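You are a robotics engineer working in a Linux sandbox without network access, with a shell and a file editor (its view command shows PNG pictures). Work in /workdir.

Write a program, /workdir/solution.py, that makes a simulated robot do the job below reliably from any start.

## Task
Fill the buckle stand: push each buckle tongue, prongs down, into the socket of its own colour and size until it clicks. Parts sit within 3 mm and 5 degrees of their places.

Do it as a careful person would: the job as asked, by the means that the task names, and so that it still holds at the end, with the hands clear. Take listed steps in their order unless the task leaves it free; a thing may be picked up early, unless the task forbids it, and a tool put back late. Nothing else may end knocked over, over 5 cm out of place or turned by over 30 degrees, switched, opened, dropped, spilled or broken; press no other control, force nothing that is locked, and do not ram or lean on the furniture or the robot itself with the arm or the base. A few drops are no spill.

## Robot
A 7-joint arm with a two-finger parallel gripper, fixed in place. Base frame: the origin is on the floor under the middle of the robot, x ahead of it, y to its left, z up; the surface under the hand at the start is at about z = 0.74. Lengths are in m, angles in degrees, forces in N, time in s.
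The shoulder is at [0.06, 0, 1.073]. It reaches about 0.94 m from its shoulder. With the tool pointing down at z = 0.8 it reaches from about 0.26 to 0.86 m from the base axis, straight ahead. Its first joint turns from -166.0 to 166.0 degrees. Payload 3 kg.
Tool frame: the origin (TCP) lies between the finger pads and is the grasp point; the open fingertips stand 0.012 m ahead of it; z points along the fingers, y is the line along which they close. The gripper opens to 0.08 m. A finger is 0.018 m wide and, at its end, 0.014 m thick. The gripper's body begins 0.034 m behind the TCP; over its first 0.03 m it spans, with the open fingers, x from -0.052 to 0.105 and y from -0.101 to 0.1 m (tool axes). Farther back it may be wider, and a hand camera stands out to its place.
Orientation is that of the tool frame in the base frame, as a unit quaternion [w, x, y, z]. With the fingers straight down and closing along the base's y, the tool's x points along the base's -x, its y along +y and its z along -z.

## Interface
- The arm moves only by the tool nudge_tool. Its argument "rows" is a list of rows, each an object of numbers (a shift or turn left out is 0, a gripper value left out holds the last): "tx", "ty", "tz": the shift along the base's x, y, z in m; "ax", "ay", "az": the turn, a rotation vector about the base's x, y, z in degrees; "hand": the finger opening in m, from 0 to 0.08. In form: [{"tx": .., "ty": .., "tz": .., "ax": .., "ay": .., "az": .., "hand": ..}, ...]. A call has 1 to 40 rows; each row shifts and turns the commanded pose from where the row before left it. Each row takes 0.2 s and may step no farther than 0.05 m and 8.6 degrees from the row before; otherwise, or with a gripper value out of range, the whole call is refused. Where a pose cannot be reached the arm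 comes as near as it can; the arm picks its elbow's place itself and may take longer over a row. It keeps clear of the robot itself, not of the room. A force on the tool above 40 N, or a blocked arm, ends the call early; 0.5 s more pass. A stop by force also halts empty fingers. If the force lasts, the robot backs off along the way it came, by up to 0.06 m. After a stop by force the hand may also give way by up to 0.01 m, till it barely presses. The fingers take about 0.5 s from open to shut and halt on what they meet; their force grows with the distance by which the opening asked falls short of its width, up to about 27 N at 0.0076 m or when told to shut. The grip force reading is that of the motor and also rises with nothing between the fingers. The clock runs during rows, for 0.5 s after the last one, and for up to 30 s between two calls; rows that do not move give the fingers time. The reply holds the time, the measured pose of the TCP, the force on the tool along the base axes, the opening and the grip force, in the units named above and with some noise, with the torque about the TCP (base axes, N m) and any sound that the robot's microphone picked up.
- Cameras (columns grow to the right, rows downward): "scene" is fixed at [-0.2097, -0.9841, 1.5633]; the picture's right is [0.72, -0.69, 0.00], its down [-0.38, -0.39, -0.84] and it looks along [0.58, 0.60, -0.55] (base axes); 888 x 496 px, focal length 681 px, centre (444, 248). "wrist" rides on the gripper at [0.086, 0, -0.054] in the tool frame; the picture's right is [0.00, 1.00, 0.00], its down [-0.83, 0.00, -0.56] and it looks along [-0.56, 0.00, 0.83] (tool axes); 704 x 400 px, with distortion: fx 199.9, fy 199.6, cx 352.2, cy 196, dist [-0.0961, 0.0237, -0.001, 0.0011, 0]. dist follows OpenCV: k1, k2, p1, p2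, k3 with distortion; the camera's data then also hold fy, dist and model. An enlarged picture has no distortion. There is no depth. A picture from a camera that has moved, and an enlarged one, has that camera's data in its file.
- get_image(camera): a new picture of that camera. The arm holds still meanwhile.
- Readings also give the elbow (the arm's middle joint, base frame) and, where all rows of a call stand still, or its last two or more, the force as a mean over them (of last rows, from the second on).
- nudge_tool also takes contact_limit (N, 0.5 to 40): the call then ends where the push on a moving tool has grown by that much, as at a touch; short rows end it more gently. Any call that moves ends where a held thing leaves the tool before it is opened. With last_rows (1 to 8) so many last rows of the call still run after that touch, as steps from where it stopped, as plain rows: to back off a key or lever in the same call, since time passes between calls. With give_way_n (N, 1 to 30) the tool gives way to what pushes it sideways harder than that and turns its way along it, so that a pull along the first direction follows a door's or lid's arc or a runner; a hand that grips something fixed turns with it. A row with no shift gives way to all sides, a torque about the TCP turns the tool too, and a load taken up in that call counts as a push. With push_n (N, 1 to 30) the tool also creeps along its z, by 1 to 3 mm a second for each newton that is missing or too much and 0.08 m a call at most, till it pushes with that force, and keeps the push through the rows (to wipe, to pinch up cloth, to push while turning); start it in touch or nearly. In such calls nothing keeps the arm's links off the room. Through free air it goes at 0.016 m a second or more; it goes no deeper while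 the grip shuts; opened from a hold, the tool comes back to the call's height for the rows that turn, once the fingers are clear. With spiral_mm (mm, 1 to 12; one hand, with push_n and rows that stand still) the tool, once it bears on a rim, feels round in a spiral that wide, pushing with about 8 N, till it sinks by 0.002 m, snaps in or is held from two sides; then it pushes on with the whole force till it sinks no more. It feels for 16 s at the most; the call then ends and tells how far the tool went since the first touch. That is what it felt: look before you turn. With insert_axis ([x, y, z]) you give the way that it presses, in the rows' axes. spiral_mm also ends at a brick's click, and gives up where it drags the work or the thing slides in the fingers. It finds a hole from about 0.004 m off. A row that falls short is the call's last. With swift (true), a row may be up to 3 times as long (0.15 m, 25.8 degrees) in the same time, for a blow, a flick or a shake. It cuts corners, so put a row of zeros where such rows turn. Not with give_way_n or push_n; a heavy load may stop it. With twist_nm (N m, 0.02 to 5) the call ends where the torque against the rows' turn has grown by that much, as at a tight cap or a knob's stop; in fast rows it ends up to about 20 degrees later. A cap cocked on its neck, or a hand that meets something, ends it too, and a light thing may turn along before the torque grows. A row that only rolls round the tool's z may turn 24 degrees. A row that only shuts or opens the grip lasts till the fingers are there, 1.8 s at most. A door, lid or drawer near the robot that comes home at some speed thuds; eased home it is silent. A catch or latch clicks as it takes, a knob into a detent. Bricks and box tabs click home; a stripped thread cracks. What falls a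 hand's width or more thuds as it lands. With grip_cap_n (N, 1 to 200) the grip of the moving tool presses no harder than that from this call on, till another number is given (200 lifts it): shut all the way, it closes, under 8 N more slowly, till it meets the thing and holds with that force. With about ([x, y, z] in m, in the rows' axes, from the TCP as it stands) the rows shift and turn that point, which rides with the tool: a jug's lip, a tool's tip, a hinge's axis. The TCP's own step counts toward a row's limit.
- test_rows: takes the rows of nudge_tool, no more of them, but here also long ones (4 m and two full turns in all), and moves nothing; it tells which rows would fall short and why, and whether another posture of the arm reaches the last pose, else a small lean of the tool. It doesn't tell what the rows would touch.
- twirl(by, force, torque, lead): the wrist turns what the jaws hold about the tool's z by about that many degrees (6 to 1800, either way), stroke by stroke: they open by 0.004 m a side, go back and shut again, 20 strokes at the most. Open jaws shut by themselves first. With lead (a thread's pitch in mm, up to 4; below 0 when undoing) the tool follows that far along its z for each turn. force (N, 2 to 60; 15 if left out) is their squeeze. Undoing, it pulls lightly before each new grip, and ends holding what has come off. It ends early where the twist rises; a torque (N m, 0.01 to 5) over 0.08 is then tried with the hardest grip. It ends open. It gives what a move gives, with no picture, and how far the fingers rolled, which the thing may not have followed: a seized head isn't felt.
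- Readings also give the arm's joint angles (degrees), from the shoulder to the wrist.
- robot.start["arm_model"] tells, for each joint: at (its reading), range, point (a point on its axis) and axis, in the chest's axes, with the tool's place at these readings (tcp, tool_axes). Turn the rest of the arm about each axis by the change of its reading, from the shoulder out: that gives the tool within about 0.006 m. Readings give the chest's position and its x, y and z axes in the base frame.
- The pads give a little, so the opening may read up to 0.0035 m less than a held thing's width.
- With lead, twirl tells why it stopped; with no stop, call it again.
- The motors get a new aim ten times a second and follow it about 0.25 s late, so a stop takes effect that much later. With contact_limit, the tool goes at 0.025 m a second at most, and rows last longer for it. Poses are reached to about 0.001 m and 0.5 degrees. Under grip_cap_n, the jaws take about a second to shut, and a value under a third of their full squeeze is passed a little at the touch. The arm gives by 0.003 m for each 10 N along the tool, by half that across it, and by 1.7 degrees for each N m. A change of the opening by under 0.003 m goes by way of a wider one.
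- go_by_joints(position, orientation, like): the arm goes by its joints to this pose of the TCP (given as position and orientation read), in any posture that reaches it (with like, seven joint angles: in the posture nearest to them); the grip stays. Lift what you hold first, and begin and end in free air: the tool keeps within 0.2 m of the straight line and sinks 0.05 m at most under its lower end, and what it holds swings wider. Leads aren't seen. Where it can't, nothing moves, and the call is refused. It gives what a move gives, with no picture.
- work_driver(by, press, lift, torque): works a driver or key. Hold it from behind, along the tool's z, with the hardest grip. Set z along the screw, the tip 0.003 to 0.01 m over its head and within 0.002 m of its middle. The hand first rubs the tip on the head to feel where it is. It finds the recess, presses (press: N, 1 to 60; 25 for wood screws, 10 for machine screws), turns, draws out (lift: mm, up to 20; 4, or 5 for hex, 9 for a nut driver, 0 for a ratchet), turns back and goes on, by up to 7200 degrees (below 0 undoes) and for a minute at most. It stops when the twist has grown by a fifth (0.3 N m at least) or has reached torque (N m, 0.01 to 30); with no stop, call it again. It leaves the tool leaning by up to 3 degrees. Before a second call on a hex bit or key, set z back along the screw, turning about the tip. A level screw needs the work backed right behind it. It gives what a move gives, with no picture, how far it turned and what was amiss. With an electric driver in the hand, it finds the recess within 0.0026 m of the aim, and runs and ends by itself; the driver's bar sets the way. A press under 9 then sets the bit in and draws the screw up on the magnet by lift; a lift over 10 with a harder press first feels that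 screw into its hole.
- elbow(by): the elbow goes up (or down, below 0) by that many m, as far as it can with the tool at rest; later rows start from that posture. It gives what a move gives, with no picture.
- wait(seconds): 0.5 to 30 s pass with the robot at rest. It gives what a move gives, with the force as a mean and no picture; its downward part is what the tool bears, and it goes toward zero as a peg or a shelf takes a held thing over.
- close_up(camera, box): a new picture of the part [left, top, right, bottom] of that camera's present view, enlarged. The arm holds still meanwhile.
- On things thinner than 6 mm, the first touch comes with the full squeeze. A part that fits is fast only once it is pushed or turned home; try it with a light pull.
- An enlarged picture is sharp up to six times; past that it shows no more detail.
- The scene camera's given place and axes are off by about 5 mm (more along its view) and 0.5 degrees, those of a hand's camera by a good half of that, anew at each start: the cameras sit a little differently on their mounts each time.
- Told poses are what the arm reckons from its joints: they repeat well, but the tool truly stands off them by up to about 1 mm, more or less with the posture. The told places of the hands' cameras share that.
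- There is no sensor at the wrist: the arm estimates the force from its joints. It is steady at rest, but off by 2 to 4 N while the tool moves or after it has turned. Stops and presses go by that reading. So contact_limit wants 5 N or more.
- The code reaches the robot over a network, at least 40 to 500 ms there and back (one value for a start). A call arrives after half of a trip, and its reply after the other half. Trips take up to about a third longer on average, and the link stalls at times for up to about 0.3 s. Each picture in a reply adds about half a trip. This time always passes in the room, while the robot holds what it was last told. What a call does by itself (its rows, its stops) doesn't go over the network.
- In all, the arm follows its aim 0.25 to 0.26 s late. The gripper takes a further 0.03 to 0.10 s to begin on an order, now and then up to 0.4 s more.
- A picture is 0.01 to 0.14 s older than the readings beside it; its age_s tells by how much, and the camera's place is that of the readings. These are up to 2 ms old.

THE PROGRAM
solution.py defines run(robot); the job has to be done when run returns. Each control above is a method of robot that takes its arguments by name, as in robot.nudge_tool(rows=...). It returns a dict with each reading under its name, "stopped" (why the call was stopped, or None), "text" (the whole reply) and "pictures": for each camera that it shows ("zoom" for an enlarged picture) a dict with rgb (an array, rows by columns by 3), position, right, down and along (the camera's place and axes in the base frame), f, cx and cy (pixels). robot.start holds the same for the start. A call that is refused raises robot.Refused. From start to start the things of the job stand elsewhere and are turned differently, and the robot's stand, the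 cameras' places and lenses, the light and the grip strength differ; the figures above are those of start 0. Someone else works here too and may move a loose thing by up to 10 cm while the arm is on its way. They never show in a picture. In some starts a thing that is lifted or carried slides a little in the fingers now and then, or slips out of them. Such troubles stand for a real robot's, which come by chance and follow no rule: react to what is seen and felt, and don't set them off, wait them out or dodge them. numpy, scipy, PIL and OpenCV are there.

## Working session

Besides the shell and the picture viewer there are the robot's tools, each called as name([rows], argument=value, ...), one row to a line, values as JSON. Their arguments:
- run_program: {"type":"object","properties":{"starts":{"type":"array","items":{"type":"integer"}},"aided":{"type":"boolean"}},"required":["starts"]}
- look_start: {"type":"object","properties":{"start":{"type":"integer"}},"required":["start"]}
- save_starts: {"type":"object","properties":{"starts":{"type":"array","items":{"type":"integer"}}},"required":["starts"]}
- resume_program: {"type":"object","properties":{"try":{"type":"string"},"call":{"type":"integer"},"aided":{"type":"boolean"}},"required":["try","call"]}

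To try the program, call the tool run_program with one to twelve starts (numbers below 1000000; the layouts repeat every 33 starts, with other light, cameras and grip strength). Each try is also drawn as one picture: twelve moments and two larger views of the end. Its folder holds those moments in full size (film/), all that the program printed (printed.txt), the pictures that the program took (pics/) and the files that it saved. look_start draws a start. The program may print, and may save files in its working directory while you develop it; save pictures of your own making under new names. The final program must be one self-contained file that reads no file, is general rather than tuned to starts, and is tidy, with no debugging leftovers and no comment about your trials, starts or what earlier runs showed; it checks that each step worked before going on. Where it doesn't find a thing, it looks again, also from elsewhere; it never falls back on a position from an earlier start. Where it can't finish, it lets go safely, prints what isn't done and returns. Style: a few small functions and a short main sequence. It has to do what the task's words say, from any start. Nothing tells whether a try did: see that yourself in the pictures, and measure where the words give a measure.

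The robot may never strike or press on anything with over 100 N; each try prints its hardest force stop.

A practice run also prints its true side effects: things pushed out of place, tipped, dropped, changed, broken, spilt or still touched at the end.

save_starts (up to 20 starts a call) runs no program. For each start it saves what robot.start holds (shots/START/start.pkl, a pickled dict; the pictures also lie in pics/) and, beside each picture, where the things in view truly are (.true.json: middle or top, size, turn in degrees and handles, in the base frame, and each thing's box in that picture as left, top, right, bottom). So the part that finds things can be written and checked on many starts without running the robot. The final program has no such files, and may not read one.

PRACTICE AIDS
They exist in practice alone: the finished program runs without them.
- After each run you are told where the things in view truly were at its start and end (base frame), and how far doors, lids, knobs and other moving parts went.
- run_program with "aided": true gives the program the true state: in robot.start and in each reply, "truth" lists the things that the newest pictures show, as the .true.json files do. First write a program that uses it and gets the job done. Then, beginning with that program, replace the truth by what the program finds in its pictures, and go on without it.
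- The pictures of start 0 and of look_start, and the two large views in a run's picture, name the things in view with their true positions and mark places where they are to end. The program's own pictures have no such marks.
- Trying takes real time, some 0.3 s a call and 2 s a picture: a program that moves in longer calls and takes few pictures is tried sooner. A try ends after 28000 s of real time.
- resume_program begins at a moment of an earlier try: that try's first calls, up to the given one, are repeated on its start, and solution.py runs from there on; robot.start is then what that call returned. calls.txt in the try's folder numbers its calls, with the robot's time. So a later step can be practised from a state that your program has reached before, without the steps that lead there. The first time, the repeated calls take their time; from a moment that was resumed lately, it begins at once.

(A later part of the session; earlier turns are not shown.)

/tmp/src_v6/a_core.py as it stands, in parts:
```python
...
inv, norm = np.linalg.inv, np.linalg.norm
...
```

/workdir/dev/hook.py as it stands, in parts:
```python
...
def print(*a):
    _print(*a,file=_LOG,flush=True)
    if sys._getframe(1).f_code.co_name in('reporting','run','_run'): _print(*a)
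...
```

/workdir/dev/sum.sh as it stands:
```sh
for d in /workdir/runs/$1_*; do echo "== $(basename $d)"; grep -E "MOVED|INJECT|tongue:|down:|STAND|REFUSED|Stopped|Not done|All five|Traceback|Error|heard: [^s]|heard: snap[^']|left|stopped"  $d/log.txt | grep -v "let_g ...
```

```bash
cd /workdir && bash dev/sum.sh 036 200 | sed 's/ p\[[^]]*\]//; s/ q\[[^]]*\]//' | head -60; grep -B32 -A14 "no clear way" runs/036_start314/log.txt | cut -c1-230
```

```text
== 036_start312
All five tongues are home.
== 036_start313
164 t235 insert/push_h/press/move 3x{tx0.0001, tz0.0009, ax0.0639} e[-0.1 -0.3 0.4] F[ 1.1 -4. 1.2] g0.0455  TIP [  0.2   0.  -31.7] sh 1.1 Fy -1.8 [
All five tongues are home.
== 036_start314
Laying the red tongue down: there is no clear way
All five tongues are home.
== 036_start315
All five tongues are home.
== 036_start316
220 t273 insert/push_h/press/move 1x{tz-0.001} e[-0.3 0.1 0.8] F[ 0.9 -2.1 0.6] g0.0572  TIP [  0.3  -0.7 -37.5] sh 0.9 Fy -1.9 ['heard: pop']
231 t287 insert/push_h/press/move 8x{ty-0.0002, tz0.0009, ax0.0728} e[ 0.5 2. -1. ] F[ 5. 7.5 -9.2] g0.058  TIP [ -0.1   0.8 -38.1] sh 0.3 Fy 8.2 ['he
All five tongues are home.
== 036_start317
All five tongues are home.
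== 036_start318
All five tongues are home.
== 036_start319
All five tongues are home.
== 036_start320
All five tongues are home.
== 036_start321
All five tongues are home.
== 036_start322
All five tongues are home.
== 036_start323
All five tongues are home.
78 t99 insert/push_h/align/move 3x{tx0.0212, ty-0.0027, tz-0.0029, ay0.0878, az-0.2016} p[ 0.7722 -0.1039 0.8605] e[-0.4 0.2 -0.4] F[ 6.7 5.4 -2.2] g0.0323 q[ -53 53 45 100 -118 17 85]  TIP [ 0.  -0.3  5.7] sh 32.4 Fy 5.9 
   79 wrist insert/push_h/align/measur fit green 0.86 moved [-0.  0. -0.] [-0.1 -0.  -0. ]
   held [ 9.1  0.5 19.6] lean 45.4 x [0.001 1.    0.   ] tries 1 best 0.86
   80 wrist insert/push_h/align/measur fit stand 0.81 moved [ 0.2 -0.1 -0. ] [ 0.  -0.  -0.4]
81 t100 insert/push_h/enter/move 1x{tx0.0004, ty-0.0001, tz-0.003, ay0.1153, az-0.3976} p[ 0.7726 -0.1045 0.8578] e[-0.5 -0.3 -0.1] F[8.8 4.1 0.1] g0.0323 q[ -53 54 45 99 -118 17 85]  TIP [ 0.4 -0.5  2.9] sh 29.7 Fy 8.1 
82 t102 insert/push_h/enter/move 8x{tz-0.0019}{contact_limit7} p[ 0.7732 -0.104 0.8423] e[ 0.1 0.2 -0.6] F[-1.6 -0.2 -0.4] g0.0323 q[ -52 56 44 98 -120 18 86]  TIP [ -0.2   0.  -12.6] sh 14.2 Fy -1.6 
83 t104 insert/push_h/press/move 6x{tz-0.0028}{contact_limit25} p[ 0.7729 -0.1038 0.8282] e[-0.2 0.4 2.1] F[-0.4 0.9 4.4] g0.0323 q[ -52 58 44 97 -124 18 89]  TIP [ -0.5   0.1 -26.6] sh 0.1 Fy -0.5 ['heard: snap']
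84 t106 insert/push_h/press/move 4x{ty0.0001, tz0.0008, ay-0.0974} p[ 0.773 -0.1038 0.8282] e[ 0.1 0. -1. ] F[ 0.1 0.8 -4.5] g0.0323 q[ -52 58 44 97 -124 18 89]  TIP [ -0.4   0.1 -26.6] sh 0.1 Fy -0.0 
85 t106 insert/push_h/press/move 1x{tz-0.001} p[ 0.773 -0.1038 0.8282] e[0.1 0. 0. ] F[-1.4 0.8 -3.6] g0.0323 q[ -52 58 44 97 -124 18 89]  TIP [ -0.4   0.1 -26.6] sh 0.1 Fy -1.5 
86 t108 insert/push_h/releas/grip 1x{hand0.041} p[ 0.773 -0.1037 0.8282] e[0.1 0.1 0. ] F[-0.1 0.4 1. ] g0.0413 q[ -52 58 44 97 -124 18 89]   
87 t109 insert/push_h/releas/move 2x{tx-0.0175, ty0.0024, tz0.0177} p[ 0.7378 -0.0987 0.8636] e[-0.1 0.2 0. ] F[ 0.1 1. -1.3] g0.0413 q[ -57 49 47 107 -125 18 93]   
   89 scene pick/spot_t guess red 0.98 at [ 0.7495 -0.4455  0.7485] up [-0.  1. -0.] yaw -127.6 
90 t112 pick/grip 1x{hand0.0623} p[ 0.738 -0.0989 0.8634] e[ 0.1 0. -0.2] F[ 1.1 0.7 -1. ] g0.0624 q[ -57 49 47 107 -124 18 93]   
91 t113 pick/travel/swing [ -59 45 49 108 -125 16 93] p[ 0.7379 -0.0985 0.9042] e[-0.1 -0. 0.6] F[-0.7 1.3 -0.3] g0.0624 q[ -58 44 49 109 -124 17 92]   
92 t115 pick/travel/swing [ -57 43 44 108 -109 19 58] p[ 0.7377 -0.1461 0.8955] e[0.1 0.2 0.1] F[-0.8 1. -0.2] g0.0624 q[ -56 42 42 107 -109 17 59]   
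93 t117 pick/travel/swing [-54 42 39 106 -94 23 24] p[ 0.7373 -0.1943 0.8869] e[ 0.1 -0.2 -0.3] F[-2.8 1.6 -0.2] g0.0624 q[-52 41 36 106 -93 21 24]   
94 t118 pick/travel/swing [-50 42 33 102 -78 28 -11] p[ 0.7363 -0.2419 0.8784] e[-0.5 0. -0.6] F[-4.6 1.6 0.1] g0.0624 q[-49 41 32 102 -77 27 -11]   
95 t120 pick/travel/swing [-46 44 28 95 -63 33 -45] p[ 0.7363 -0.2896 0.8712] e[-0.1 0.1 0.5] F[-4.4 -0.2 -1.2] g0.0624 q[-47 44 29 95 -64 34 -45]   
96 t122 pick/travel/swing [-43 47 21 88 -48 38 -80] p[ 0.7358 -0.3374 0.862 ] e[-0.2 0.1 -0.5] F[-6.8 -1.3 -1.2] g0.0624 q[-42 47 20 88 -46 37 -81]   
97 t123 pick/travel/swing [ -40 51 15 79 -33 40 -114] p[ 0.7352 -0.3851 0.8545] e[-0.4 0.3 0.2] F[-5.1 -0.3 -1.7] g0.0624 q[ -39 51 14 79 -32 40 -115]   
98 t125 pick/travel/swing [ -37 56 8 70 -18 41 -149] p[ 0.7348 -0.4333 0.8463] e[-0.4 -0.1 0.2] F[-8.3 -1.3 -2. ] g0.0624 q[ -38 56 9 70 -19 42 -149]   
99 t126 pick/travel/swing [ -37 60 8 68 -18 39 -149] p[ 0.7353 -0.4337 0.8068] e[ 0.1 -0.5 0.7] F[-7.1 -2. -0.4] g0.0624 q[ -38 60 8 68 -19 39 -148]   
   100 wrist pick/find_t/spot_t stand unseen
   101 wrist pick/find_t/spot_t guess red 0.96 at [ 0.7515 -0.4467  0.7477] up [0. 1. 0.] yaw -127.2 
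   102 wrist pick/find_t/spot_t guess black 0.15 at [ 0.8679 -0.2184  0.769 ] up [-1.  0.  0.] yaw -179.4 
103 t130 pick/move 1x{tx0.0019, ty-0.0012, tz-0.025, ay0.3663, az0.3666} p[ 0.7368 -0.4347 0.7817] e[-0.4 -0.3 0.6] F[-7.2 -2.6 -1.8] g0.0624 q[ -38 64 8 65 -19 39 -149]   
104 t132 pick/move 7x{tz-0.0036}{contact_limit8} p[ 0.7366 -0.4343 0.7566] e[-0.6 0.1 0.5] F[1.4 1.4 0.9] g0.0624 q[ -37 67 8 63 -20 38 -149]   
105 t133 pick/grip 1x{hand0.0} p[ 0.7367 -0.4345 0.7561] e[-0.5 -0.1 -0. ] F[1.6 2.1 0.8] g0.0397 q[ -37 67 8 63 -20 38 -149]   
   106 wrist pick guess red 0.79 at [ 0.7523 -0.4544  0.7508] up [-0.    1.    0.01] yaw -144.5 
107 t134 pick/move 2x{tz0.025} p[ 0.7368 -0.4346 0.806 ] e[-0.4 -0.2 -0.1] F[-0.5 0.6 0.7] g0.0397 q[ -38 61 9 67 -19 40 -149]   
   108 wrist pick/measur fit red 0.85 moved [ 0.1 -0.7 -0.3] [-3.9 -0.5 -0.5]
   held [21.7  1.4 11.8] lean 18.9 x [-0.051  0.999  0.004] tries 1 best 0.85
Laying the red tongue down: there is no clear way
109 t139 let_go/lay_do/move 19x{ty0.0001, tz-0.003}{contact_limit6} p[ 0.7372 -0.4331 0.7546] e[-0.1 -0.4 5.2] F[0.6 0.4 0.5] g0.0397 q[ -37 68 8 63 -20 38 -148] stopped in row 19: the force on the tool changed by as much as was a
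110 t140 let_go/lay_do/grip 1x{hand0.0577} p[ 0.7373 -0.433 0.7546] e[-0. -0.1 -0. ] F[1.2 0.4 0. ] g0.0576 q[ -37 68 8 63 -20 38 -148]   
111 t141 let_go/move 2x{ty-0.0001, tz0.025, ay-0.1149} p[ 0.7366 -0.4333 0.8044] e[-0.7 -0.3 -0.2] F[3. 0.7 1.1] g0.0576 q[ -38 61 9 67 -20 40 -149]   
   112 scene pick/spot_t stand unseen
   113 scene pick/spot_t guess red 0.96 at [ 0.7507 -0.4518  0.7479] up [-0.  1. -0.] yaw -144.7 
114 t144 pick/travel/swing [ -36 62 6 65 -17 40 -147] p[ 0.7395 -0.4359 0.8059] e[-0.2 0.4 0.3] F[0.4 2.2 1.1] g0.0576 q[ -38 62 8 66 -19 40 -146]   
   115 wrist pick/find_t/spot_t stand unseen
   116 wrist pick/find_t/spot_t guess red 0.86 at [ 0.7523 -0.4533  0.7478] up [0. 1. 0.] yaw -144.9 
117 t146 pick/move 1x{tx0.0017, ty-0.0014, tz-0.025, ay0.2729, az-0.2387} p[ 0.7414 -0.4382 0.7812] e[ 0.1 -0.5 0.6] F[-0.1 1.5 1.6] g0.0576 q[ -37 66 8 62 -19 40 -146]   
118 t148 pick/move 7x{tz-0.0036}{contact_limit8} p[ 0.7414 -0.4381 0.7557] e[ 0.1 -0.4 0.1] F[ 0.7 -2.6 1.3] g0.0576 q[ -37 69 8 59 -20 40 -146]   
119 t150 pick/grip 1x{hand0.0} p[ 0.7414 -0.4382 0.7558] e[ 0.1 -0.5 0.2] F[ 1.1 -2.2 1.6] g0.0394 q[ -37 69 8 59 -20 40 -146]   
   120 wrist pick guess red 0.86 at [ 0.7528 -0.453   0.7482] up [ 0.  1. -0.] yaw -144.5 
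121 t151 pick/move 2x{tz0.025} p[ 0.7413 -0.4374 0.8048] e[-0. 0.3 -0.8] F[ 1.9 -1.9 -0.3] g0.0394 q[ -37 63 8 64 -19 42 -146]   
   122 wrist pick/measur fit red 0.79 moved [ 0.1  0.1 -0.1] [ 0.  -0.   0.3]
```

```bash
cd /workdir && sed -n '/^121 t151/,/^160 /p' runs/036_start314/log.txt | cut -c1-200 | head -50; grep -B14 -A3 "231 t287" runs/036_start316/log.txt | sed 's/ p\[[^]]*\]//; s/ q\[[^]]*\]//' | cut -c1-240; grep -A6 "231 t287" runs/036_start316/log.txt | tail -3| sed 's/ p\[[^]]*\]//; s/ q\[[^]]*\]//' | cut -c1-240
```

```text
121 t151 pick/move 2x{tz0.025} p[ 0.7413 -0.4374 0.8048] e[-0. 0.3 -0.8] F[ 1.9 -1.9 -0.3] g0.0394 q[ -37 63 8 64 -19 42 -146]   
   122 wrist pick/measur fit red 0.79 moved [ 0.1  0.1 -0.1] [ 0.  -0.   0.3]
   held [14.5  0.6 11.7] lean 14.4 x [ 0.008  1.    -0.   ] tries 1 best 0.79
123 t153 let_go/lay_do/travel/swing [ -37 58 9 65 -19 44 -146] p[ 0.741 -0.4366 0.8439] e[-0.7 0.1 -0.7] F[ 2. -0.3 -2.7] g0.0394 q[ -37 58 9 66 -19 44 -146]   
124 t154 let_go/lay_do/travel/swing [ -55 42 28 101 -37 34 -156] p[ 0.6629 -0.3411 0.8442] e[-0.1 -0.1 -0. ] F[ 0.8 -0.4 -0.1] g0.0394 q[ -55 42 28 101 -38 35 -156]   
125 t156 let_go/lay_do/travel/swing [ -74 34 44 127 -56 20 -166] p[ 0.5841 -0.2452 0.8435] e[-0.3 0.2 -0.4] F[-0.5 -0.8 -0.9] g0.039 q[ -74 34 43 127 -56 19 -166]   
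126 t157 let_go/lay_do/travel/swing [ -73 40 41 124 -56 19 -166] p[ 0.584 -0.2453 0.8038] e[-0.4 0.1 -0.1] F[-0.3 0.3 0.3] g0.039 q[ -72 40 40 124 -56 19 -166]   
127 t161 let_go/lay_do/move 18x{tz-0.0029}{contact_limit6} p[ 0.5845 -0.2455 0.7582] e[ 0.5 -0.2 7.3] F[ 0.2 -1.1 0.1] g0.039 q[ -66 45 33 121 -62 15 -161] stopped in row 18: the force on the tool cha
128 t162 let_go/lay_do/grip 1x{hand0.0574} p[ 0.5846 -0.2455 0.7582] e[ 0.5 -0.2 -0. ] F[ 0.4 -1.6 -0.5] g0.0573 q[ -66 45 33 121 -61 15 -162]   
129 t164 let_go/move 2x{tx0.0003, ty-0.0001, tz0.025, ax0.0666, ay0.1122} p[ 0.5842 -0.2453 0.8078] e[-0.4 0.2 -0.4] F[ 2. -1.1 -1.8] g0.0573 q[ -72 39 41 125 -54 19 -167]   
   131 scene pick/spot_t guess red 0.67 at [ 0.6008 -0.2447  0.7468] up [-0.  1. -0.] yaw -92.5 
   132 scene pick/spot_t guess black 0.18 at [ 0.581  -0.1281  0.7629] up [-0.55  0.81 -0.21] yaw 0.1 
   133 scene pick/spot_t guess black 0.35 at [ 0.7076 -0.0652  0.7622] up [-0.04  0.86  0.51] yaw -7.9 
   134 scene pick/spot_t guess black 0.14 at [0.5498 0.0044 0.7603] up [ 0.39  0.92 -0.06] yaw -202.6 
135 t174 pick/travel/swing [ -82 46 48 124 -83 17 -149] p[ 0.5824 -0.2454 0.8078] e[ 0.1 -0.3 0.2] F[ 1.4 -1.8 -0.6] g0.0573 q[ -80 45 46 124 -81 15 -150]   
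136 t176 pick/travel/swing [ -91 56 54 123 -111 15 -131] p[ 0.5801 -0.2448 0.8071] e[-0.1 -0.4 0.1] F[ 1.8 -1. -0.5] g0.0573 q[ -88 53 50 122 -111 12 -128]   
137 t177 pick/travel/swing [ -98 67 58 121 -139 15 -113] p[ 0.578 -0.2439 0.8061] e[-0.2 -0.2 -0.2] F[ 1.3 0.1 -0.5] g0.0573 q[ -97 65 58 121 -141 13 -110]   
   138 wrist pick/find_t/spot_t stand unseen
   139 wrist pick/find_t/spot_t guess red 0.96 at [ 0.6017 -0.2456  0.7484] up [ 0.  1. -0.] yaw -92.6 
140 t180 pick/move 1x{tx0.0009, ty-0.0009, tz-0.025, ay0.0929, az-0.0855} p[ 0.5791 -0.2446 0.781 ] e[ 0.1 -0. -0.3] F[ 2.3 -0.2 0.1] g0.0573 q[ -96 69 56 119 -144 14 -110]   
141 t182 pick/move 7x{tz-0.0036}{contact_limit8} p[ 0.5791 -0.2446 0.7561] e[ 0.1 -0. -0.2] F[ 0.4 -1.8 0.9] g0.0573 q[ -96 73 55 117 -147 15 -110]   
142 t184 pick/grip 1x{hand0.0} p[ 0.579 -0.2447 0.7563] e[-0. -0.1 -0. ] F[ 0.2 -1.8 0.8] g0.0394 q[ -96 73 55 117 -147 15 -110]   
   143 wrist pick guess red 0.97 at [ 0.602  -0.2449  0.7484] up [ 0.  1. -0.] yaw -92.7 
144 t185 pick/move 2x{tz0.025} p[ 0.5785 -0.2444 0.8064] e[-0.5 0.2 0.1] F[-2. -1. 0.7] g0.0394 q[ -96 64 57 120 -141 12 -109]   
   145 wrist pick/measur fit red 0.93 moved [ 0.   0.2 -0.1] [-0.7  0.   0.3]
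   held [ 9.6  0.7 20.1] lean 45.2 x [ 0.001  1.    -0.005] tries 1 best 0.93
146 t187 travel/swing [ -91 60 56 119 -139 12 -75] p[ 0.599 -0.2291 0.818 ] e[ 0.3 0.5 -0.2] F[-0.1 0.4 0.8] g0.0394 q[ -90 59 56 119 -140 12 -73]   
147 t189 travel/swing [ -86 57 55 118 -137 12 -41] p[ 0.6191 -0.2144 0.8303] e[-0.3 -0.2 0.3] F[-1. -2.4 -0.3] g0.0394 q[ -85 56 54 118 -136 11 -41]   
148 t190 travel/swing [ -80 53 53 116 -134 12 -8] p[ 0.6395 -0.1989 0.8417] e[-0.6 -0.1 -0.2] F[ 1.4 0.4 -2.3] g0.0394 q[ -81 53 54 116 -135 12 -7]   
149 t192 travel/swing [ -75 50 51 114 -132 12 26] p[ 0.6609 -0.1833 0.8535] e[ 0.1 0.1 -0.3] F[ 2.2 0.8 -1.8] g0.0394 q[ -75 50 52 114 -132 12 25]   
150 t194 travel/swing [ -69 47 49 113 -129 12 60] p[ 0.6815 -0.1682 0.8659] e[ 0.1 -0.2 0.2] F[ 3.8 0.6 -1.3] g0.0394 q[ -70 48 50 113 -129 12 59]   
151 t195 travel/swing [ -64 45 47 111 -127 13 93] p[ 0.7022 -0.1524 0.8771] e[ 0.1 0.2 -0.4] F[ 6.2 1.7 -1.5] g0.0394 q[ -65 46 48 111 -127 13 92]   
   152 wrist insert/push_h/align/measur fit red 0.92 moved [-0.1  0.2  0. ] [-0.  -0.1 -0. ]
   held [ 9.7  0.6 19.9] lean 45.2 x [-0.     1.    -0.006] tries 1 best 0.92
   153 wrist insert/push_h/align/measur fit stand 0.76 moved [-0.  -0.4 -0.2] [ 0.  -0.   0.2]
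154 t197 insert/push_h/align/move 3x{tx0.0208, ty-0.0031, tz-0.0031, az0.0685} p[ 0.7645 -0.1614 0.8677] e[-0. 0.5 -0.6] F[ 5.2 2.5 -1.4] g0.0394 q[ -56 52 42 98 -115 12 80]  TIP [-0.4  0.1  5.5] sh 3
   155 wrist insert/push_h/align/measur fit red 0.93 moved [-0. -0. -0.] [ 0.2  0.  -0.2]
   held [ 9.8  0.6 20. ] lean 45.0 x [-0.002  1.    -0.003] tries 1 best 0.93
   156 wrist insert/push_h/align/measur fit stand 0.85 moved [ 0.4 -0.1  0.1] [ 0.  -0.  -0.1]
157 t198 insert/push_h/enter/move 1x{tx-0.0001, ty-0.0003, tz-0.0029, ay-0.2007, az0.0558} p[ 0.7643 -0.1622 0.8655] e[-0.1 0.1 0.2] F[ 6.7 1.2 -0.6] g0.0394 q[ -56 53 42 98 -115 12 80]  TIP [ 0.1 -0.
158 t201 insert/push_h/enter/move 8x{tz-0.0019}{contact_limit7} p[ 0.7644 -0.162 0.8504] e[0. 0.3 0.1] F[-2.9 2.7 -1.3] g0.0394 q[ -56 55 42 97 -118 12 82]  TIP [ -0.1  -0.  -11.9] sh 18.1 Fy -3.3 
159 t203 insert/push_h/press/move 7x{tz-0.0029}{contact_limit25} p[ 0.7644 -0.1619 0.8326] e[0. 0.4 2.3] F[ 1.1 -0.7 6.5] g0.0394 q[ -56 58 42 96 -122 13 84]  TIP [ -0.4   0.1 -29.7] sh 0.3 Fy 1.2 ['h
160 t204 insert/push_h/press/move 4x{ty0.0001, tz0.0008} p[ 0.7644 -0.1619 0.8326] e[ 0. 0. -1.] F[ 1.8 -2.4 -0.6] g0.0394 q[ -56 57 42 96 -122 13 84]  TIP [ -0.5   0.1 -29.7] sh 0.3 Fy 2.1 
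219 t272 insert/push_h/press/move 8x{tx0.0001, ty-0.0002, tz0.0009, ax0.0611} e[ 0. 0.3 -1.4] F[ 9.1 0.6 -10.1] g0.0576  TIP [  0.5  -0.6 -38.8] sh -0.4 Fy 2.2 
220 t273 insert/push_h/press/move 1x{tz-0.001} e[-0.3 0.1 0.8] F[ 0.9 -2.1 0.6] g0.0572  TIP [  0.3  -0.7 -37.5] sh 0.9 Fy -1.9 ['heard: pop']
221 t276 insert/draw_o/move 10x{tz0.0048} e[ 0.8 -0.3 -0.2] F[-1.6 -0.4 -1.2] g0.0572  TIP [ 1.2 -0.9  9.9] sh 48.3 Fy -0.7 
   222 wrist insert/push_h/align/measur fit black 0.93 moved [0.  0.2 0.6] [-0.2 -0.   0.1]
   held [10.1  0.4 19.6] lean 45.5 x [ 0.003  1.    -0.01 ] tries 1 best 0.93
   223 wrist insert/push_h/align/measur fit stand 0.89 moved [ 0.3  0.  -0. ] [-0.   0.   0.1]
224 t277 insert/push_h/align/move 1x{tx0.0002, ty0.0015, tz-0.0047, ax-0.5593, az-0.1381} e[ 0.1 -0.1 0.2] F[ 0.2 0.2 -0.8] g0.0572  TIP [ 0.5 -0.1  6.2] sh 44.6 Fy 0.2 
   225 wrist insert/push_h/align/measur fit black 0.91 moved [ 0. -0.  0.] [0.1 0.  0. ]
   held [10.1  0.4 19.6] lean 45.4 x [ 0.004  1.    -0.01 ] tries 1 best 0.91
   226 wrist insert/push_h/align/measur fit stand 0.86 moved [0.1 0.1 0.1] [0. 0. 0.]
227 t279 insert/push_h/enter/move 1x{tx0.0001, ty0.0001, tz-0.003, ax0.0923} e[ 0.1 -0.5 0.3] F[-0.1 0.6 1.1] g0.0572  TIP [ 0.5 -0.6  3.3] sh 41.7 Fy 0.6 
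228 t281 insert/push_h/enter/move 8x{tz-0.0019}{contact_limit7} e[ 0.3 -0.5 -0.3] F[-0.6 -5.4 -0.6] g0.0572  TIP [  0.6  -0.7 -12.3] sh 26.1 Fy -5.4 
229 t283 insert/push_h/press/move 10x{tz-0.0028}{contact_limit25} e[ 0.4 -0.9 3.1] F[-1.5 -1.4 6.3] g0.0572  TIP [  0.6  -0.9 -37.3] sh 1.1 Fy -1.6 
230 t284 insert/push_h/press/move 2x{tz-0.002}{contact_limit25} e[-0.3 -1.3 6.3] F[-6.1 -5.3 13.2] g0.0572  TIP [ -0.3  -0.7 -38. ] sh 0.4 Fy -6.3 ['heard: snap']
231 t287 insert/push_h/press/move 8x{ty-0.0002, tz0.0009, ax0.0728} e[ 0.5 2. -1. ] F[ 5. 7.5 -9.2] g0.058  TIP [ -0.1   0.8 -38.1] sh 0.3 Fy 8.2 ['heard: pop']
232 t287 insert/push_h/press/move 1x{tz-0.001} e[0.6 0.1 0.8] F[-2.2 3.4 1.7] g0.0572  TIP [  0.2  -0.5 -37.2] sh 1.2 Fy 3.0 
233 t290 insert/draw_o/move 10x{tx0.0001, tz0.0048} e[ 1.1 -0.9 -0.5] F[-1.2 0. -6. ] g0.0572  TIP [ 1.8 -1.4  9.6] sh 48.0 Fy -0.2 
   234 wrist insert/push_h/align/measur fit black 0.94 moved [-0.  -0.   0.1] [-0.4  0.   0.1]
   held [10.   0.4 19.6] lean 45.8 x [ 0.005  1.    -0.01 ] tries 1 best 0.94
   235 wrist insert/push_h/align/measur fit stand 0.86 moved [-0.   0.3  0. ] [-0.  0.  0.]
236 t291 insert/push_h/align/move 1x{tx-0.0002, ty0.0017, tz-0.0041, ax-0.9679, az-0.1109} e[ 2. -0.8 0.3] F[ 1.4 -2.6 -1.1] g0.0572  TIP [ 2.2 -0.6  6.3] sh 44.7 Fy -2.3 
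```

```bash
cd /workdir && sed -n '/^208 /,$p' runs/036_start316/log.txt | sed 's/ q\[[^]]*\]//; s/insert.push_h.//' | cut -c1-220; grep SURVEY runs/036_start316/log.txt | cut -c1-300
```

```text
208 t258 travel/swing [ 20 28 34 128 -113 12 2] p[0.3293 0.4913 0.8519] e[0.2 0.2 0. ] F[-2.6 0.2 -0.5] g0.0572   
209 t261 travel/swing [ 10 42 34 113 -77 -10 30] p[0.4449 0.5437 0.8974] e[-0.8 0.1 0.6] F[-1.9 2.6 2.4] g0.0572   
   210 wrist align/measur fit black 0.92 moved [-0.   0.1 -0. ] [ 0.   0.  -0.1]
   held [10.4  0.4 20.2] lean 45.2 x [ 0.001  1.    -0.007] tries 1 best 0.92
   211 wrist align/measur fit stand 0.73 moved [ 0.5 -1.  -0.2] [ 0.  -0.  -0.1]
212 t263 align/move 3x{tx0.004, ty0.0204, tz-0.0031} p[0.4588 0.604 0.888 ] e[ 1. -0.6 0.3] F[0.4 1.6 3. ] g0.0572  TIP [ 1.2 -0.2  6.4] sh 44.8 Fy 1.6 
   213 wrist align/measur fit black 0.93 moved [-0.  0. -0.] [-0.1  0.   0.1]
   held [10.4  0.4 20.2] lean 45.4 x [ 0.002  1.    -0.008] tries 1 best 0.93
   214 wrist align/measur fit stand 0.88 moved [-1.   0.3 -0.3] [-0.  0.  0.]
215 t264 enter/move 1x{tx-0.0009, ty0.0006, tz-0.0033, ax-0.1182, ay0.0538, az-0.0511} p[0.457 0.6049 0.8837] e[ 0. -0.3 -0.7] F[0.8 0.9 4.2] g0.0572  TIP [ 0.1 -0.5  2.3] sh 40.7 Fy 1.0 
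216 t267 enter/move 8x{tz-0.0019}{contact_limit7} p[0.4569 0.6047 0.87 ] e[-0.1 -0.5 0.6] F[-0.1 -2.1 1.2] g0.0572  TIP [  0.1  -0.9 -11.4] sh 27.0 Fy -2.1 
217 t269 press/move 10x{tz-0.0028}{contact_limit25} p[0.4571 0.6045 0.844 ] e[ 0.1 -0.7 3. ] F[-1.4 -4.7 5.6] g0.0572  TIP [  0.2  -0.7 -37.4] sh 1.0 Fy -4.9 
218 t270 press/move 2x{tz-0.002}{contact_limit25} p[0.4574 0.604 0.843 ] e[ 0.4 -1.2 6. ] F[-2.5 -7.9 14.2] g0.0572  TIP [  0.4  -0.6 -38.3] sh 0.1 Fy -8.2 ['heard: snap']
219 t272 press/move 8x{tx0.0001, ty-0.0002, tz0.0009, ax0.0611} p[0.4574 0.6043 0.8426] e[ 0. 0.3 -1.4] F[ 9.1 0.6 -10.1] g0.0576  TIP [  0.5  -0.6 -38.8] sh -0.4 Fy 2.2 
220 t273 press/move 1x{tz-0.001} p[0.4571 0.6041 0.8438] e[-0.3 0.1 0.8] F[ 0.9 -2.1 0.6] g0.0572  TIP [  0.3  -0.7 -37.5] sh 0.9 Fy -1.9 ['heard: pop']
221 t276 insert/draw_o/move 10x{tz0.0048} p[0.4579 0.6038 0.8912] e[ 0.8 -0.3 -0.2] F[-1.6 -0.4 -1.2] g0.0572  TIP [ 1.2 -0.9  9.9] sh 48.3 Fy -0.7 
   222 wrist align/measur fit black 0.93 moved [0.  0.2 0.6] [-0.2 -0.   0.1]
   held [10.1  0.4 19.6] lean 45.5 x [ 0.003  1.    -0.01 ] tries 1 best 0.93
   223 wrist align/measur fit stand 0.89 moved [ 0.3  0.  -0. ] [-0.   0.   0.1]
224 t277 align/move 1x{tx0.0002, ty0.0015, tz-0.0047, ax-0.5593, az-0.1381} p[0.4574 0.6055 0.8869] e[ 0.1 -0.1 0.2] F[ 0.2 0.2 -0.8] g0.0572  TIP [ 0.5 -0.1  6.2] sh 44.6 Fy 0.2 
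   225 wrist align/measur fit black 0.91 moved [ 0. -0.  0.] [0.1 0.  0. ]
   held [10.1  0.4 19.6] lean 45.4 x [ 0.004  1.    -0.01 ] tries 1 best 0.91
   226 wrist align/measur fit stand 0.86 moved [0.1 0.1 0.1] [0. 0. 0.]
227 t279 enter/move 1x{tx0.0001, ty0.0001, tz-0.003, ax0.0923} p[0.4575 0.6052 0.8841] e[ 0.1 -0.5 0.3] F[-0.1 0.6 1.1] g0.0572  TIP [ 0.5 -0.6  3.3] sh 41.7 Fy 0.6 
228 t281 enter/move 8x{tz-0.0019}{contact_limit7} p[0.4577 0.6052 0.8685] e[ 0.3 -0.5 -0.3] F[-0.6 -5.4 -0.6] g0.0572  TIP [  0.6  -0.7 -12.3] sh 26.1 Fy -5.4 
229 t283 press/move 10x{tz-0.0028}{contact_limit25} p[0.4578 0.6048 0.8435] e[ 0.4 -0.9 3.1] F[-1.5 -1.4 6.3] g0.0572  TIP [  0.6  -0.9 -37.3] sh 1.1 Fy -1.6 
230 t284 press/move 2x{tz-0.002}{contact_limit25} p[0.4571 0.6044 0.8427] e[-0.3 -1.3 6.3] F[-6.1 -5.3 13.2] g0.0572  TIP [ -0.3  -0.7 -38. ] sh 0.4 Fy -6.3 ['heard: snap']
231 t287 press/move 8x{ty-0.0002, tz0.0009, ax0.0728} p[0.4576 0.6064 0.8427] e[ 0.5 2. -1. ] F[ 5. 7.5 -9.2] g0.058  TIP [ -0.1   0.8 -38.1] sh 0.3 Fy 8.2 ['heard: pop']
232 t287 press/move 1x{tz-0.001} p[0.4577 0.6045 0.8435] e[0.6 0.1 0.8] F[-2.2 3.4 1.7] g0.0572  TIP [  0.2  -0.5 -37.2] sh 1.2 Fy 3.0 
233 t290 insert/draw_o/move 10x{tx0.0001, tz0.0048} p[0.4588 0.6036 0.8903] e[ 1.1 -0.9 -0.5] F[-1.2 0. -6. ] g0.0572  TIP [ 1.8 -1.4  9.6] sh 48.0 Fy -0.2 
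   234 wrist align/measur fit black 0.94 moved [-0.  -0.   0.1] [-0.4  0.   0.1]
   held [10.   0.4 19.6] lean 45.8 x [ 0.005  1.    -0.01 ] tries 1 best 0.94
   235 wrist align/measur fit stand 0.86 moved [-0.   0.3  0. ] [-0.  0.  0.]
236 t291 align/move 1x{tx-0.0002, ty0.0017, tz-0.0041, ax-0.9679, az-0.1109} p[0.4595 0.6054 0.887 ] e[ 2. -0.8 0.3] F[ 1.4 -2.6 -1.1] g0.0572  TIP [ 2.2 -0.6  6.3] sh 44.7 Fy -2.3 
   237 wrist align/measur fit black 0.93 moved [-0. -0.  0.] [ 0.1 -0.  -0. ]
   held [10.   0.4 19.6] lean 45.8 x [ 0.004  1.    -0.01 ] tries 1 best 0.93
   238 wrist align/measur fit stand 0.89 moved [ 0.   0.1 -0.1] [-0.  0. -0.]
239 t293 enter/move 1x{ty0.0001, tz-0.0031, ax0.0775} p[0.4591 0.6054 0.8839] e[ 1.6 -0.9 0.3] F[-2.8 0. -0.2] g0.0572  TIP [ 1.7 -0.8  3.3] sh 41.7 Fy -0.5 
240 t295 enter/move 8x{tz-0.0019}{contact_limit7} p[0.4582 0.6055 0.868 ] e[ 0.7 -0.8 -0.6] F[ 1.3 -0.1 -0.7] g0.0572  TIP [  0.7  -1.  -12.6] sh 25.8 Fy 0.1 
241 t298 press/move 10x{tz-0.0028}{contact_limit25} p[0.458 0.6053 0.8435] e[ 0.5 -1. 3.3] F[-4.5 0.4 6.4] g0.0572  TIP [  0.5  -0.9 -37.1] sh 1.3 Fy -0.4 
242 t298 press/move 2x{tz-0.002}{contact_limit25} p[0.4574 0.605 0.8425] e[-0.1 -1.3 6.3] F[-5.9 -2.4 12.5] g0.0572  TIP [ -0.   -1.3 -38.1] sh 0.3 Fy -3.4 ['heard: snap']
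243 t301 press/move 8x{ty-0.0002, tz0.0009} p[0.4575 0.6052 0.8426] e[ 0.1 0.2 -0.9] F[ 0.7 -2.3 -9.1] g0.0576  TIP [  0.1  -1.5 -38. ] sh 0.4 Fy -2.2 
244 t301 press/move 1x{tz-0.001} p[0.4575 0.6046 0.8425] e[ 0.1 -0.4 0. ] F[-1.6 1.6 -6.4] g0.0576  TIP [  0.   -1.6 -38.1] sh 0.3 Fy 1.3 
245 t303 releas/grip 1x{hand0.066} p[0.4579 0.6045 0.8424] e[ 0.5 -0.5 -0.1] F[-0.8 -2.7 -1.2] g0.0662   
246 t304 releas/move 2x{tx-0.0032, ty-0.0171, tz0.0179} p[0.4527 0.5692 0.8781] e[ 1.8 -1.5 -0.2] F[ 1.4 -0.8 -0.8] g0.0662   
247 t306 lookou/travel/swing [ 34 26 27 118 -40 23 5] p[0.3655 0.5694 0.9092] e[-0.3 -0.5 -0. ] F[ 1.8 -1.2 -4.2] g0.0662   
248 t307 lookou/travel/swing [ 53 20 17 113 -8 48 -16] p[0.2785 0.5697 0.9398] e[-0.5 -0.3 -0.2] F[-0.1 -0.3 -4.1] g0.0662   
All five tongues are home.
SURVEY wrist [-0.4  2.3 -0.8] [-0.13  0.09  0.1 ] stand [0.3434 0.6333 0.74  ] [  0.    0.  -10.1] leaflet [0.2794 0.73   0.74  ] true None ['green', 'black', 'orange', 'red']
```

```bash
cd /workdir && cat > dev/presses.py <<'EOF'
import sys,glob,re,numpy as np
rows=[]
for pat in sys.argv[1:]:
  for f in sorted(glob.glob(f'runs/{pat}_*/log.txt')):
    L=open(f).read().split('\n'); i=0
    while i<len(L):
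        if 'press/move' in L[i]:
            j=i
            while 'press/move' in L[j]: j+=1
            g=L[i:j]; nxt=L[j:j+2]
            num=lambda l,k:[float(x) for x in re.search(k+r'\[([^\]]*)\]',l).group(1).split()]
            if len(g)>=3:
                rows.append(dict(f=f.split('/')[1],call=g[0].split()[0],stages=len(g)-2,snap=any('snap' in l for l in g),pop=any('pop' in l for l in g),latepop=any('pop' in l and 'releas' in l for l in nxt),
                  Fp=num(g[-3],' F')[2],Fpull=num(g[-2],' F'),risen=(num(g[-2],' p')[2]-num(g[-3],' p')[2])*1e3,gap=float(re.search(r' g(0\.\d+)',g[-3]).group(1)),e=num(g[-3],' e')))
            i=j
        else: i+=1
print(len(rows),'presses; snap',sum(r['snap'] for r in rows),'pop',sum(r['pop'] for r in rows),'late',sum(r['latepop'] for r in rows),'two-stage',sum(r['stages']>1 for r in rows))
for r in rows:
    if r['pop'] or r['latepop'] or not r['snap'] or r['risen']>.3 or r['stages']>1: print({k:(round(v,3) if isinstance(v,float) else v) for k,v in r.items()})
print(np.percentile([r['Fpull'][2] for r in rows],[1,10,50,90,99]))
EOF
python dev/presses.py 019 020 021 022 029 033 036 | cut -c1-230
```

```text
353 presses; snap 353 pop 22 late 2 two-stage 11
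{'f': '019_start17', 'call': '199', 'stages': 1, 'snap': True, 'pop': True, 'latepop': False, 'Fp': 7.4, 'Fpull': [2.1, -0.6, -4.6], 'risen': 0.0, 'gap': 0.045, 'e': [-0.2, 0.1, 3.3]}
{'f': '019_start21', 'call': '48', 'stages': 1, 'snap': True, 'pop': True, 'latepop': False, 'Fp': 2.9, 'Fpull': [-0.9, 1.4, -7.3], 'risen': 0.0, 'gap': 0.027, 'e': [0.0, -0.3, 1.9]}
{'f': '019_start21', 'call': '163', 'stages': 1, 'snap': True, 'pop': True, 'latepop': False, 'Fp': 8.4, 'Fpull': [0.7, 0.1, -0.7], 'risen': 0.0, 'gap': 0.039, 'e': [-0.5, -0.4, 2.2]}
{'f': '019_start38', 'call': '50', 'stages': 1, 'snap': True, 'pop': True, 'latepop': False, 'Fp': 3.9, 'Fpull': [-0.5, -0.2, -5.4], 'risen': 0.1, 'gap': 0.027, 'e': [0.9, -0.1, 2.1]}
{'f': '019_start38', 'call': '98', 'stages': 1, 'snap': True, 'pop': True, 'latepop': False, 'Fp': 2.7, 'Fpull': [-0.2, 0.0, -0.5], 'risen': 1.5, 'gap': 0.033, 'e': [0.8, -0.1, 1.8]}
{'f': '019_start38', 'call': '251', 'stages': 2, 'snap': True, 'pop': False, 'latepop': False, 'Fp': 14.4, 'Fpull': [-0.3, -3.1, -5.3], 'risen': 0.1, 'gap': 0.057, 'e': [0.9, -0.2, 6.1]}
{'f': '019_start38', 'call': '291', 'stages': 1, 'snap': True, 'pop': True, 'latepop': False, 'Fp': 4.4, 'Fpull': [1.4, -0.7, -5.5], 'risen': 0.0, 'gap': 0.039, 'e': [0.8, -0.1, 2.1]}
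{'f': '019_start41', 'call': '51', 'stages': 1, 'snap': True, 'pop': True, 'latepop': False, 'Fp': 8.1, 'Fpull': [0.5, -0.3, 0.2], 'risen': 2.2, 'gap': 0.027, 'e': [-0.1, -0.1, 3.0]}
{'f': '019_start42', 'call': '93', 'stages': 1, 'snap': True, 'pop': True, 'latepop': False, 'Fp': 9.2, 'Fpull': [0.7, -0.2, -2.4], 'risen': 0.1, 'gap': 0.032, 'e': [-0.4, 0.8, 2.7]}
{'f': '019_start47', 'call': '91', 'stages': 1, 'snap': True, 'pop': True, 'latepop': False, 'Fp': 9.1, 'Fpull': [0.5, -0.1, -0.5], 'risen': 2.1, 'gap': 0.033, 'e': [-0.9, -0.0, 3.1]}
{'f': '020_start49', 'call': '49', 'stages': 1, 'snap': True, 'pop': True, 'latepop': False, 'Fp': 5.7, 'Fpull': [-1.2, 0.4, 2.7], 'risen': 0.9, 'gap': 0.027, 'e': [-0.8, -0.1, 2.8]}
{'f': '020_start55', 'call': '89', 'stages': 1, 'snap': True, 'pop': False, 'latepop': True, 'Fp': 8.3, 'Fpull': [-0.4, -0.3, -1.8], 'risen': 0.0, 'gap': 0.032, 'e': [-1.0, -0.3, 2.9]}
{'f': '020_start60', 'call': '231', 'stages': 2, 'snap': True, 'pop': False, 'latepop': False, 'Fp': 9.7, 'Fpull': [-0.8, -0.2, -2.7], 'risen': 0.1, 'gap': 0.057, 'e': [-0.2, 0.2, 5.9]}
{'f': '020_start62', 'call': '212', 'stages': 2, 'snap': True, 'pop': False, 'latepop': False, 'Fp': 11.5, 'Fpull': [1.2, -0.1, -2.4], 'risen': 0.1, 'gap': 0.057, 'e': [-0.2, 0.3, 6.4]}
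{'f': '021_start22', 'call': '363', 'stages': 1, 'snap': True, 'pop': True, 'latepop': False, 'Fp': 7.6, 'Fpull': [0.3, -1.6, 0.1], 'risen': 0.0, 'gap': 0.045, 'e': [0.6, -0.6, 3.1]}
{'f': '021_start7', 'call': '209', 'stages': 1, 'snap': True, 'pop': True, 'latepop': False, 'Fp': 6.2, 'Fpull': [0.6, -1.2, -1.5], 'risen': 1.2, 'gap': 0.039, 'e': [0.5, -0.7, 2.3]}
{'f': '021_start9', 'call': '63', 'stages': 1, 'snap': True, 'pop': True, 'latepop': False, 'Fp': 4.2, 'Fpull': [1.4, 1.8, -0.6], 'risen': 1.1, 'gap': 0.027, 'e': [0.7, -0.7, 1.6]}
{'f': '021_start9', 'call': '297', 'stages': 2, 'snap': True, 'pop': False, 'latepop': False, 'Fp': 12.0, 'Fpull': [2.2, -2.3, -3.7], 'risen': 0.0, 'gap': 0.057, 'e': [0.3, -0.3, 6.1]}
{'f': '022_start1', 'call': '92', 'stages': 1, 'snap': True, 'pop': True, 'latepop': False, 'Fp': 7.1, 'Fpull': [0.7, -1.9, 0.9], 'risen': 1.3, 'gap': 0.027, 'e': [-0.3, 0.4, 3.0]}
{'f': '022_start10', 'call': '119', 'stages': 1, 'snap': True, 'pop': True, 'latepop': False, 'Fp': 3.7, 'Fpull': [-0.7, 0.5, -1.2], 'risen': 0.1, 'gap': 0.032, 'e': [0.4, -0.6, 1.8]}
{'f': '022_start10', 'call': '127', 'stages': 1, 'snap': True, 'pop': True, 'latepop': False, 'Fp': 8.3, 'Fpull': [0.3, -1.4, 2.1], 'risen': -0.1, 'gap': 0.032, 'e': [0.2, -0.6, 1.8]}
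{'f': '029_start118', 'call': '422', 'stages': 2, 'snap': True, 'pop': False, 'latepop': False, 'Fp': 12.4, 'Fpull': [2.1, -0.9, -2.8], 'risen': 0.0, 'gap': 0.057, 'e': [-0.8, -0.9, 6.9]}
{'f': '029_start123', 'call': '83', 'stages': 1, 'snap': True, 'pop': True, 'latepop': False, 'Fp': 5.7, 'Fpull': [-0.8, -1.2, -2.5], 'risen': 0.0, 'gap': 0.032, 'e': [-0.8, -0.7, 2.1]}
{'f': '029_start123', 'call': '247', 'stages': 2, 'snap': True, 'pop': False, 'latepop': False, 'Fp': 11.1, 'Fpull': [-0.5, -0.9, -2.3], 'risen': 0.1, 'gap': 0.058, 'e': [-0.5, -0.6, 6.7]}
{'f': '029_start128', 'call': '93', 'stages': 1, 'snap': True, 'pop': True, 'latepop': False, 'Fp': 8.8, 'Fpull': [-1.2, 0.2, 0.2], 'risen': 1.1, 'gap': 0.032, 'e': [-0.5, 0.6, 2.4]}
{'f': '029_start129', 'call': '89', 'stages': 1, 'snap': True, 'pop': False, 'latepop': True, 'Fp': 4.6, 'Fpull': [1.2, 0.9, -2.7], 'risen': 0.0, 'gap': 0.032, 'e': [0.5, 0.1, 2.4]}
{'f': '033_start118', 'call': '222', 'stages': 2, 'snap': True, 'pop': False, 'latepop': False, 'Fp': 12.5, 'Fpull': [-1.8, 0.9, -2.2], 'risen': 0.0, 'gap': 0.057, 'e': [-0.9, -0.8, 6.9]}
{'f': '033_start242', 'call': '50', 'stages': 1, 'snap': True, 'pop': True, 'latepop': False, 'Fp': 6.7, 'Fpull': [-1.4, -1.5, -3.4], 'risen': 0.0, 'gap': 0.027, 'e': [-0.7, -1.1, 2.6]}
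{'f': '036_start313', 'call': '163', 'stages': 1, 'snap': True, 'pop': True, 'latepop': False, 'Fp': 5.7, 'Fpull': [1.1, -4.0, 1.2], 'risen': 1.4, 'gap': 0.045, 'e': [0.2, 0.0, 1.6]}
{'f': '036_start315', 'call': '201', 'stages': 2, 'snap': True, 'pop': False, 'latepop': False, 'Fp': 11.3, 'Fpull': [1.0, -0.1, -1.6], 'risen': 0.0, 'gap': 0.058, 'e': [-0.9, -0.4, 6.6]}
{'f': '036_start316', 'call': '217', 'stages': 2, 'snap': True, 'pop': True, 'latepop': False, 'Fp': 14.2, 'Fpull': [9.1, 0.6, -10.1], 'risen': -0.4, 'gap': 0.057, 'e': [0.4, -1.2, 6.0]}
{'f': '036_start316', 'call': '229', 'stages': 2, 'snap': True, 'pop': True, 'latepop': False, 'Fp': 13.2, 'Fpull': [5.0, 7.5, -9.2], 'risen': 0.0, 'gap': 0.057, 'e': [-0.3, -1.3, 6.3]}
{'f': '036_start316', 'call': '241', 'stages': 2, 'snap': True, 'pop': False, 'latepop': False, 'Fp': 12.5, 'Fpull': [0.7, -2.3, -9.1], 'risen': 0.1, 'gap': 0.057, 'e': [-0.1, -1.3, 6.3]}
[-8.196 -4.6   -2.1    1.     2.648]
```

```bash
cd /workdir && cat > dev/moved.py <<'EOF'
import sys,glob,re,numpy as np
n=0;slides=0
for pat in sys.argv[1:]:
  for f in sorted(glob.glob(f'runs/{pat}_*/log.txt')):
    n+=1; first={}; touched=set(); out=[]; last=None; sl=[]
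    for l in open(f):
        m=re.search(r'^\s+(\d+) (\w+) (\S+) guess (\w+) ([\d.]+) at \[([^\]]*)\]',l)
        if m and float(m.group(5))>.5:
            c=m.group(4); p=np.array([float(x) for x in m.group(6).split()])
            if m.group(3)=='pick': touched.add(c); last=None
            elif c not in touched:
                if c in first and np.linalg.norm(p-first[c])>.012: out.append(f'{c} call {m.group(1)} moved {((p-first[c])*1e3).round()}')
                first[c]=p
        m=re.search(r'held \[([^\]]*)\] lean ([-\d.]+)',l)
        if m:
            h=np.array([float(x) for x in m.group(1).split()]+[float(m.group(2))])
            if last is not None and (np.linalg.norm((h-last)[:3])>2 or abs(h-last)[3]>3): sl.append((h-last).round(1).tolist())
            last=h
        if 'slipped' in l or 'thud' in l: out.append(l[:120])
    if out or sl: print(f.split('/')[1],out,sl)
print(n)
EOF
python dev/moved.py 029 033 036 | cut -c1-250
```

```text
029_start122 [] [[-2.1, -0.1, 2.6, 3.6]]
029_start123 ['black call 155 moved [-262.   85.    0.]', 'black call 181 moved [260. -85.  -0.]'] [[-2.7, 0.0, 2.0, 7.0]]
029_start126 [] [[2.8, -0.2, 3.0, -1.1], [-0.3, -0.2, 3.8, 3.1], [2.2, -0.1, 2.6, -0.9], [3.9, -0.1, 3.2, -1.8]]
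029_start127 [] [[0.4, 0.1, 2.8, 1.1], [0.5, 0.0, 2.2, 0.6]]
029_start128 [] [[-1.9, -0.1, 1.8, 4.4], [-3.2, 0.0, 3.0, 7.4]]
029_start130 [] [[0.2, 0.0, 4.7, 3.6], [3.3, -0.1, 4.5, -0.3]]
033_start250 [] [[1.6, -0.1, 3.1, 0.3]]
036_start312 [] [[2.8, -0.1, 3.7, -0.9], [-1.4, -0.1, 1.2, 3.6]]
036_start314 [] [[2.3, -0.1, 2.0, -1.1]]
036_start315 [] [[-1.3, -0.4, 1.6, 2.4], [-0.3, -0.1, 2.4, 2.7]]
036_start316 [] [[-0.6, -0.1, 3.5, 4.5]]
036_start317 [] [[-0.3, -0.1, 11.5, 6.7]]
036_start319 [] [[1.4, 0.1, 2.9, 0.7]]
036_start320 [] [[1.2, -0.2, 3.9, 1.4]]
036_start323 [] [[2.5, 0.4, 6.5, 1.7]]
29
```

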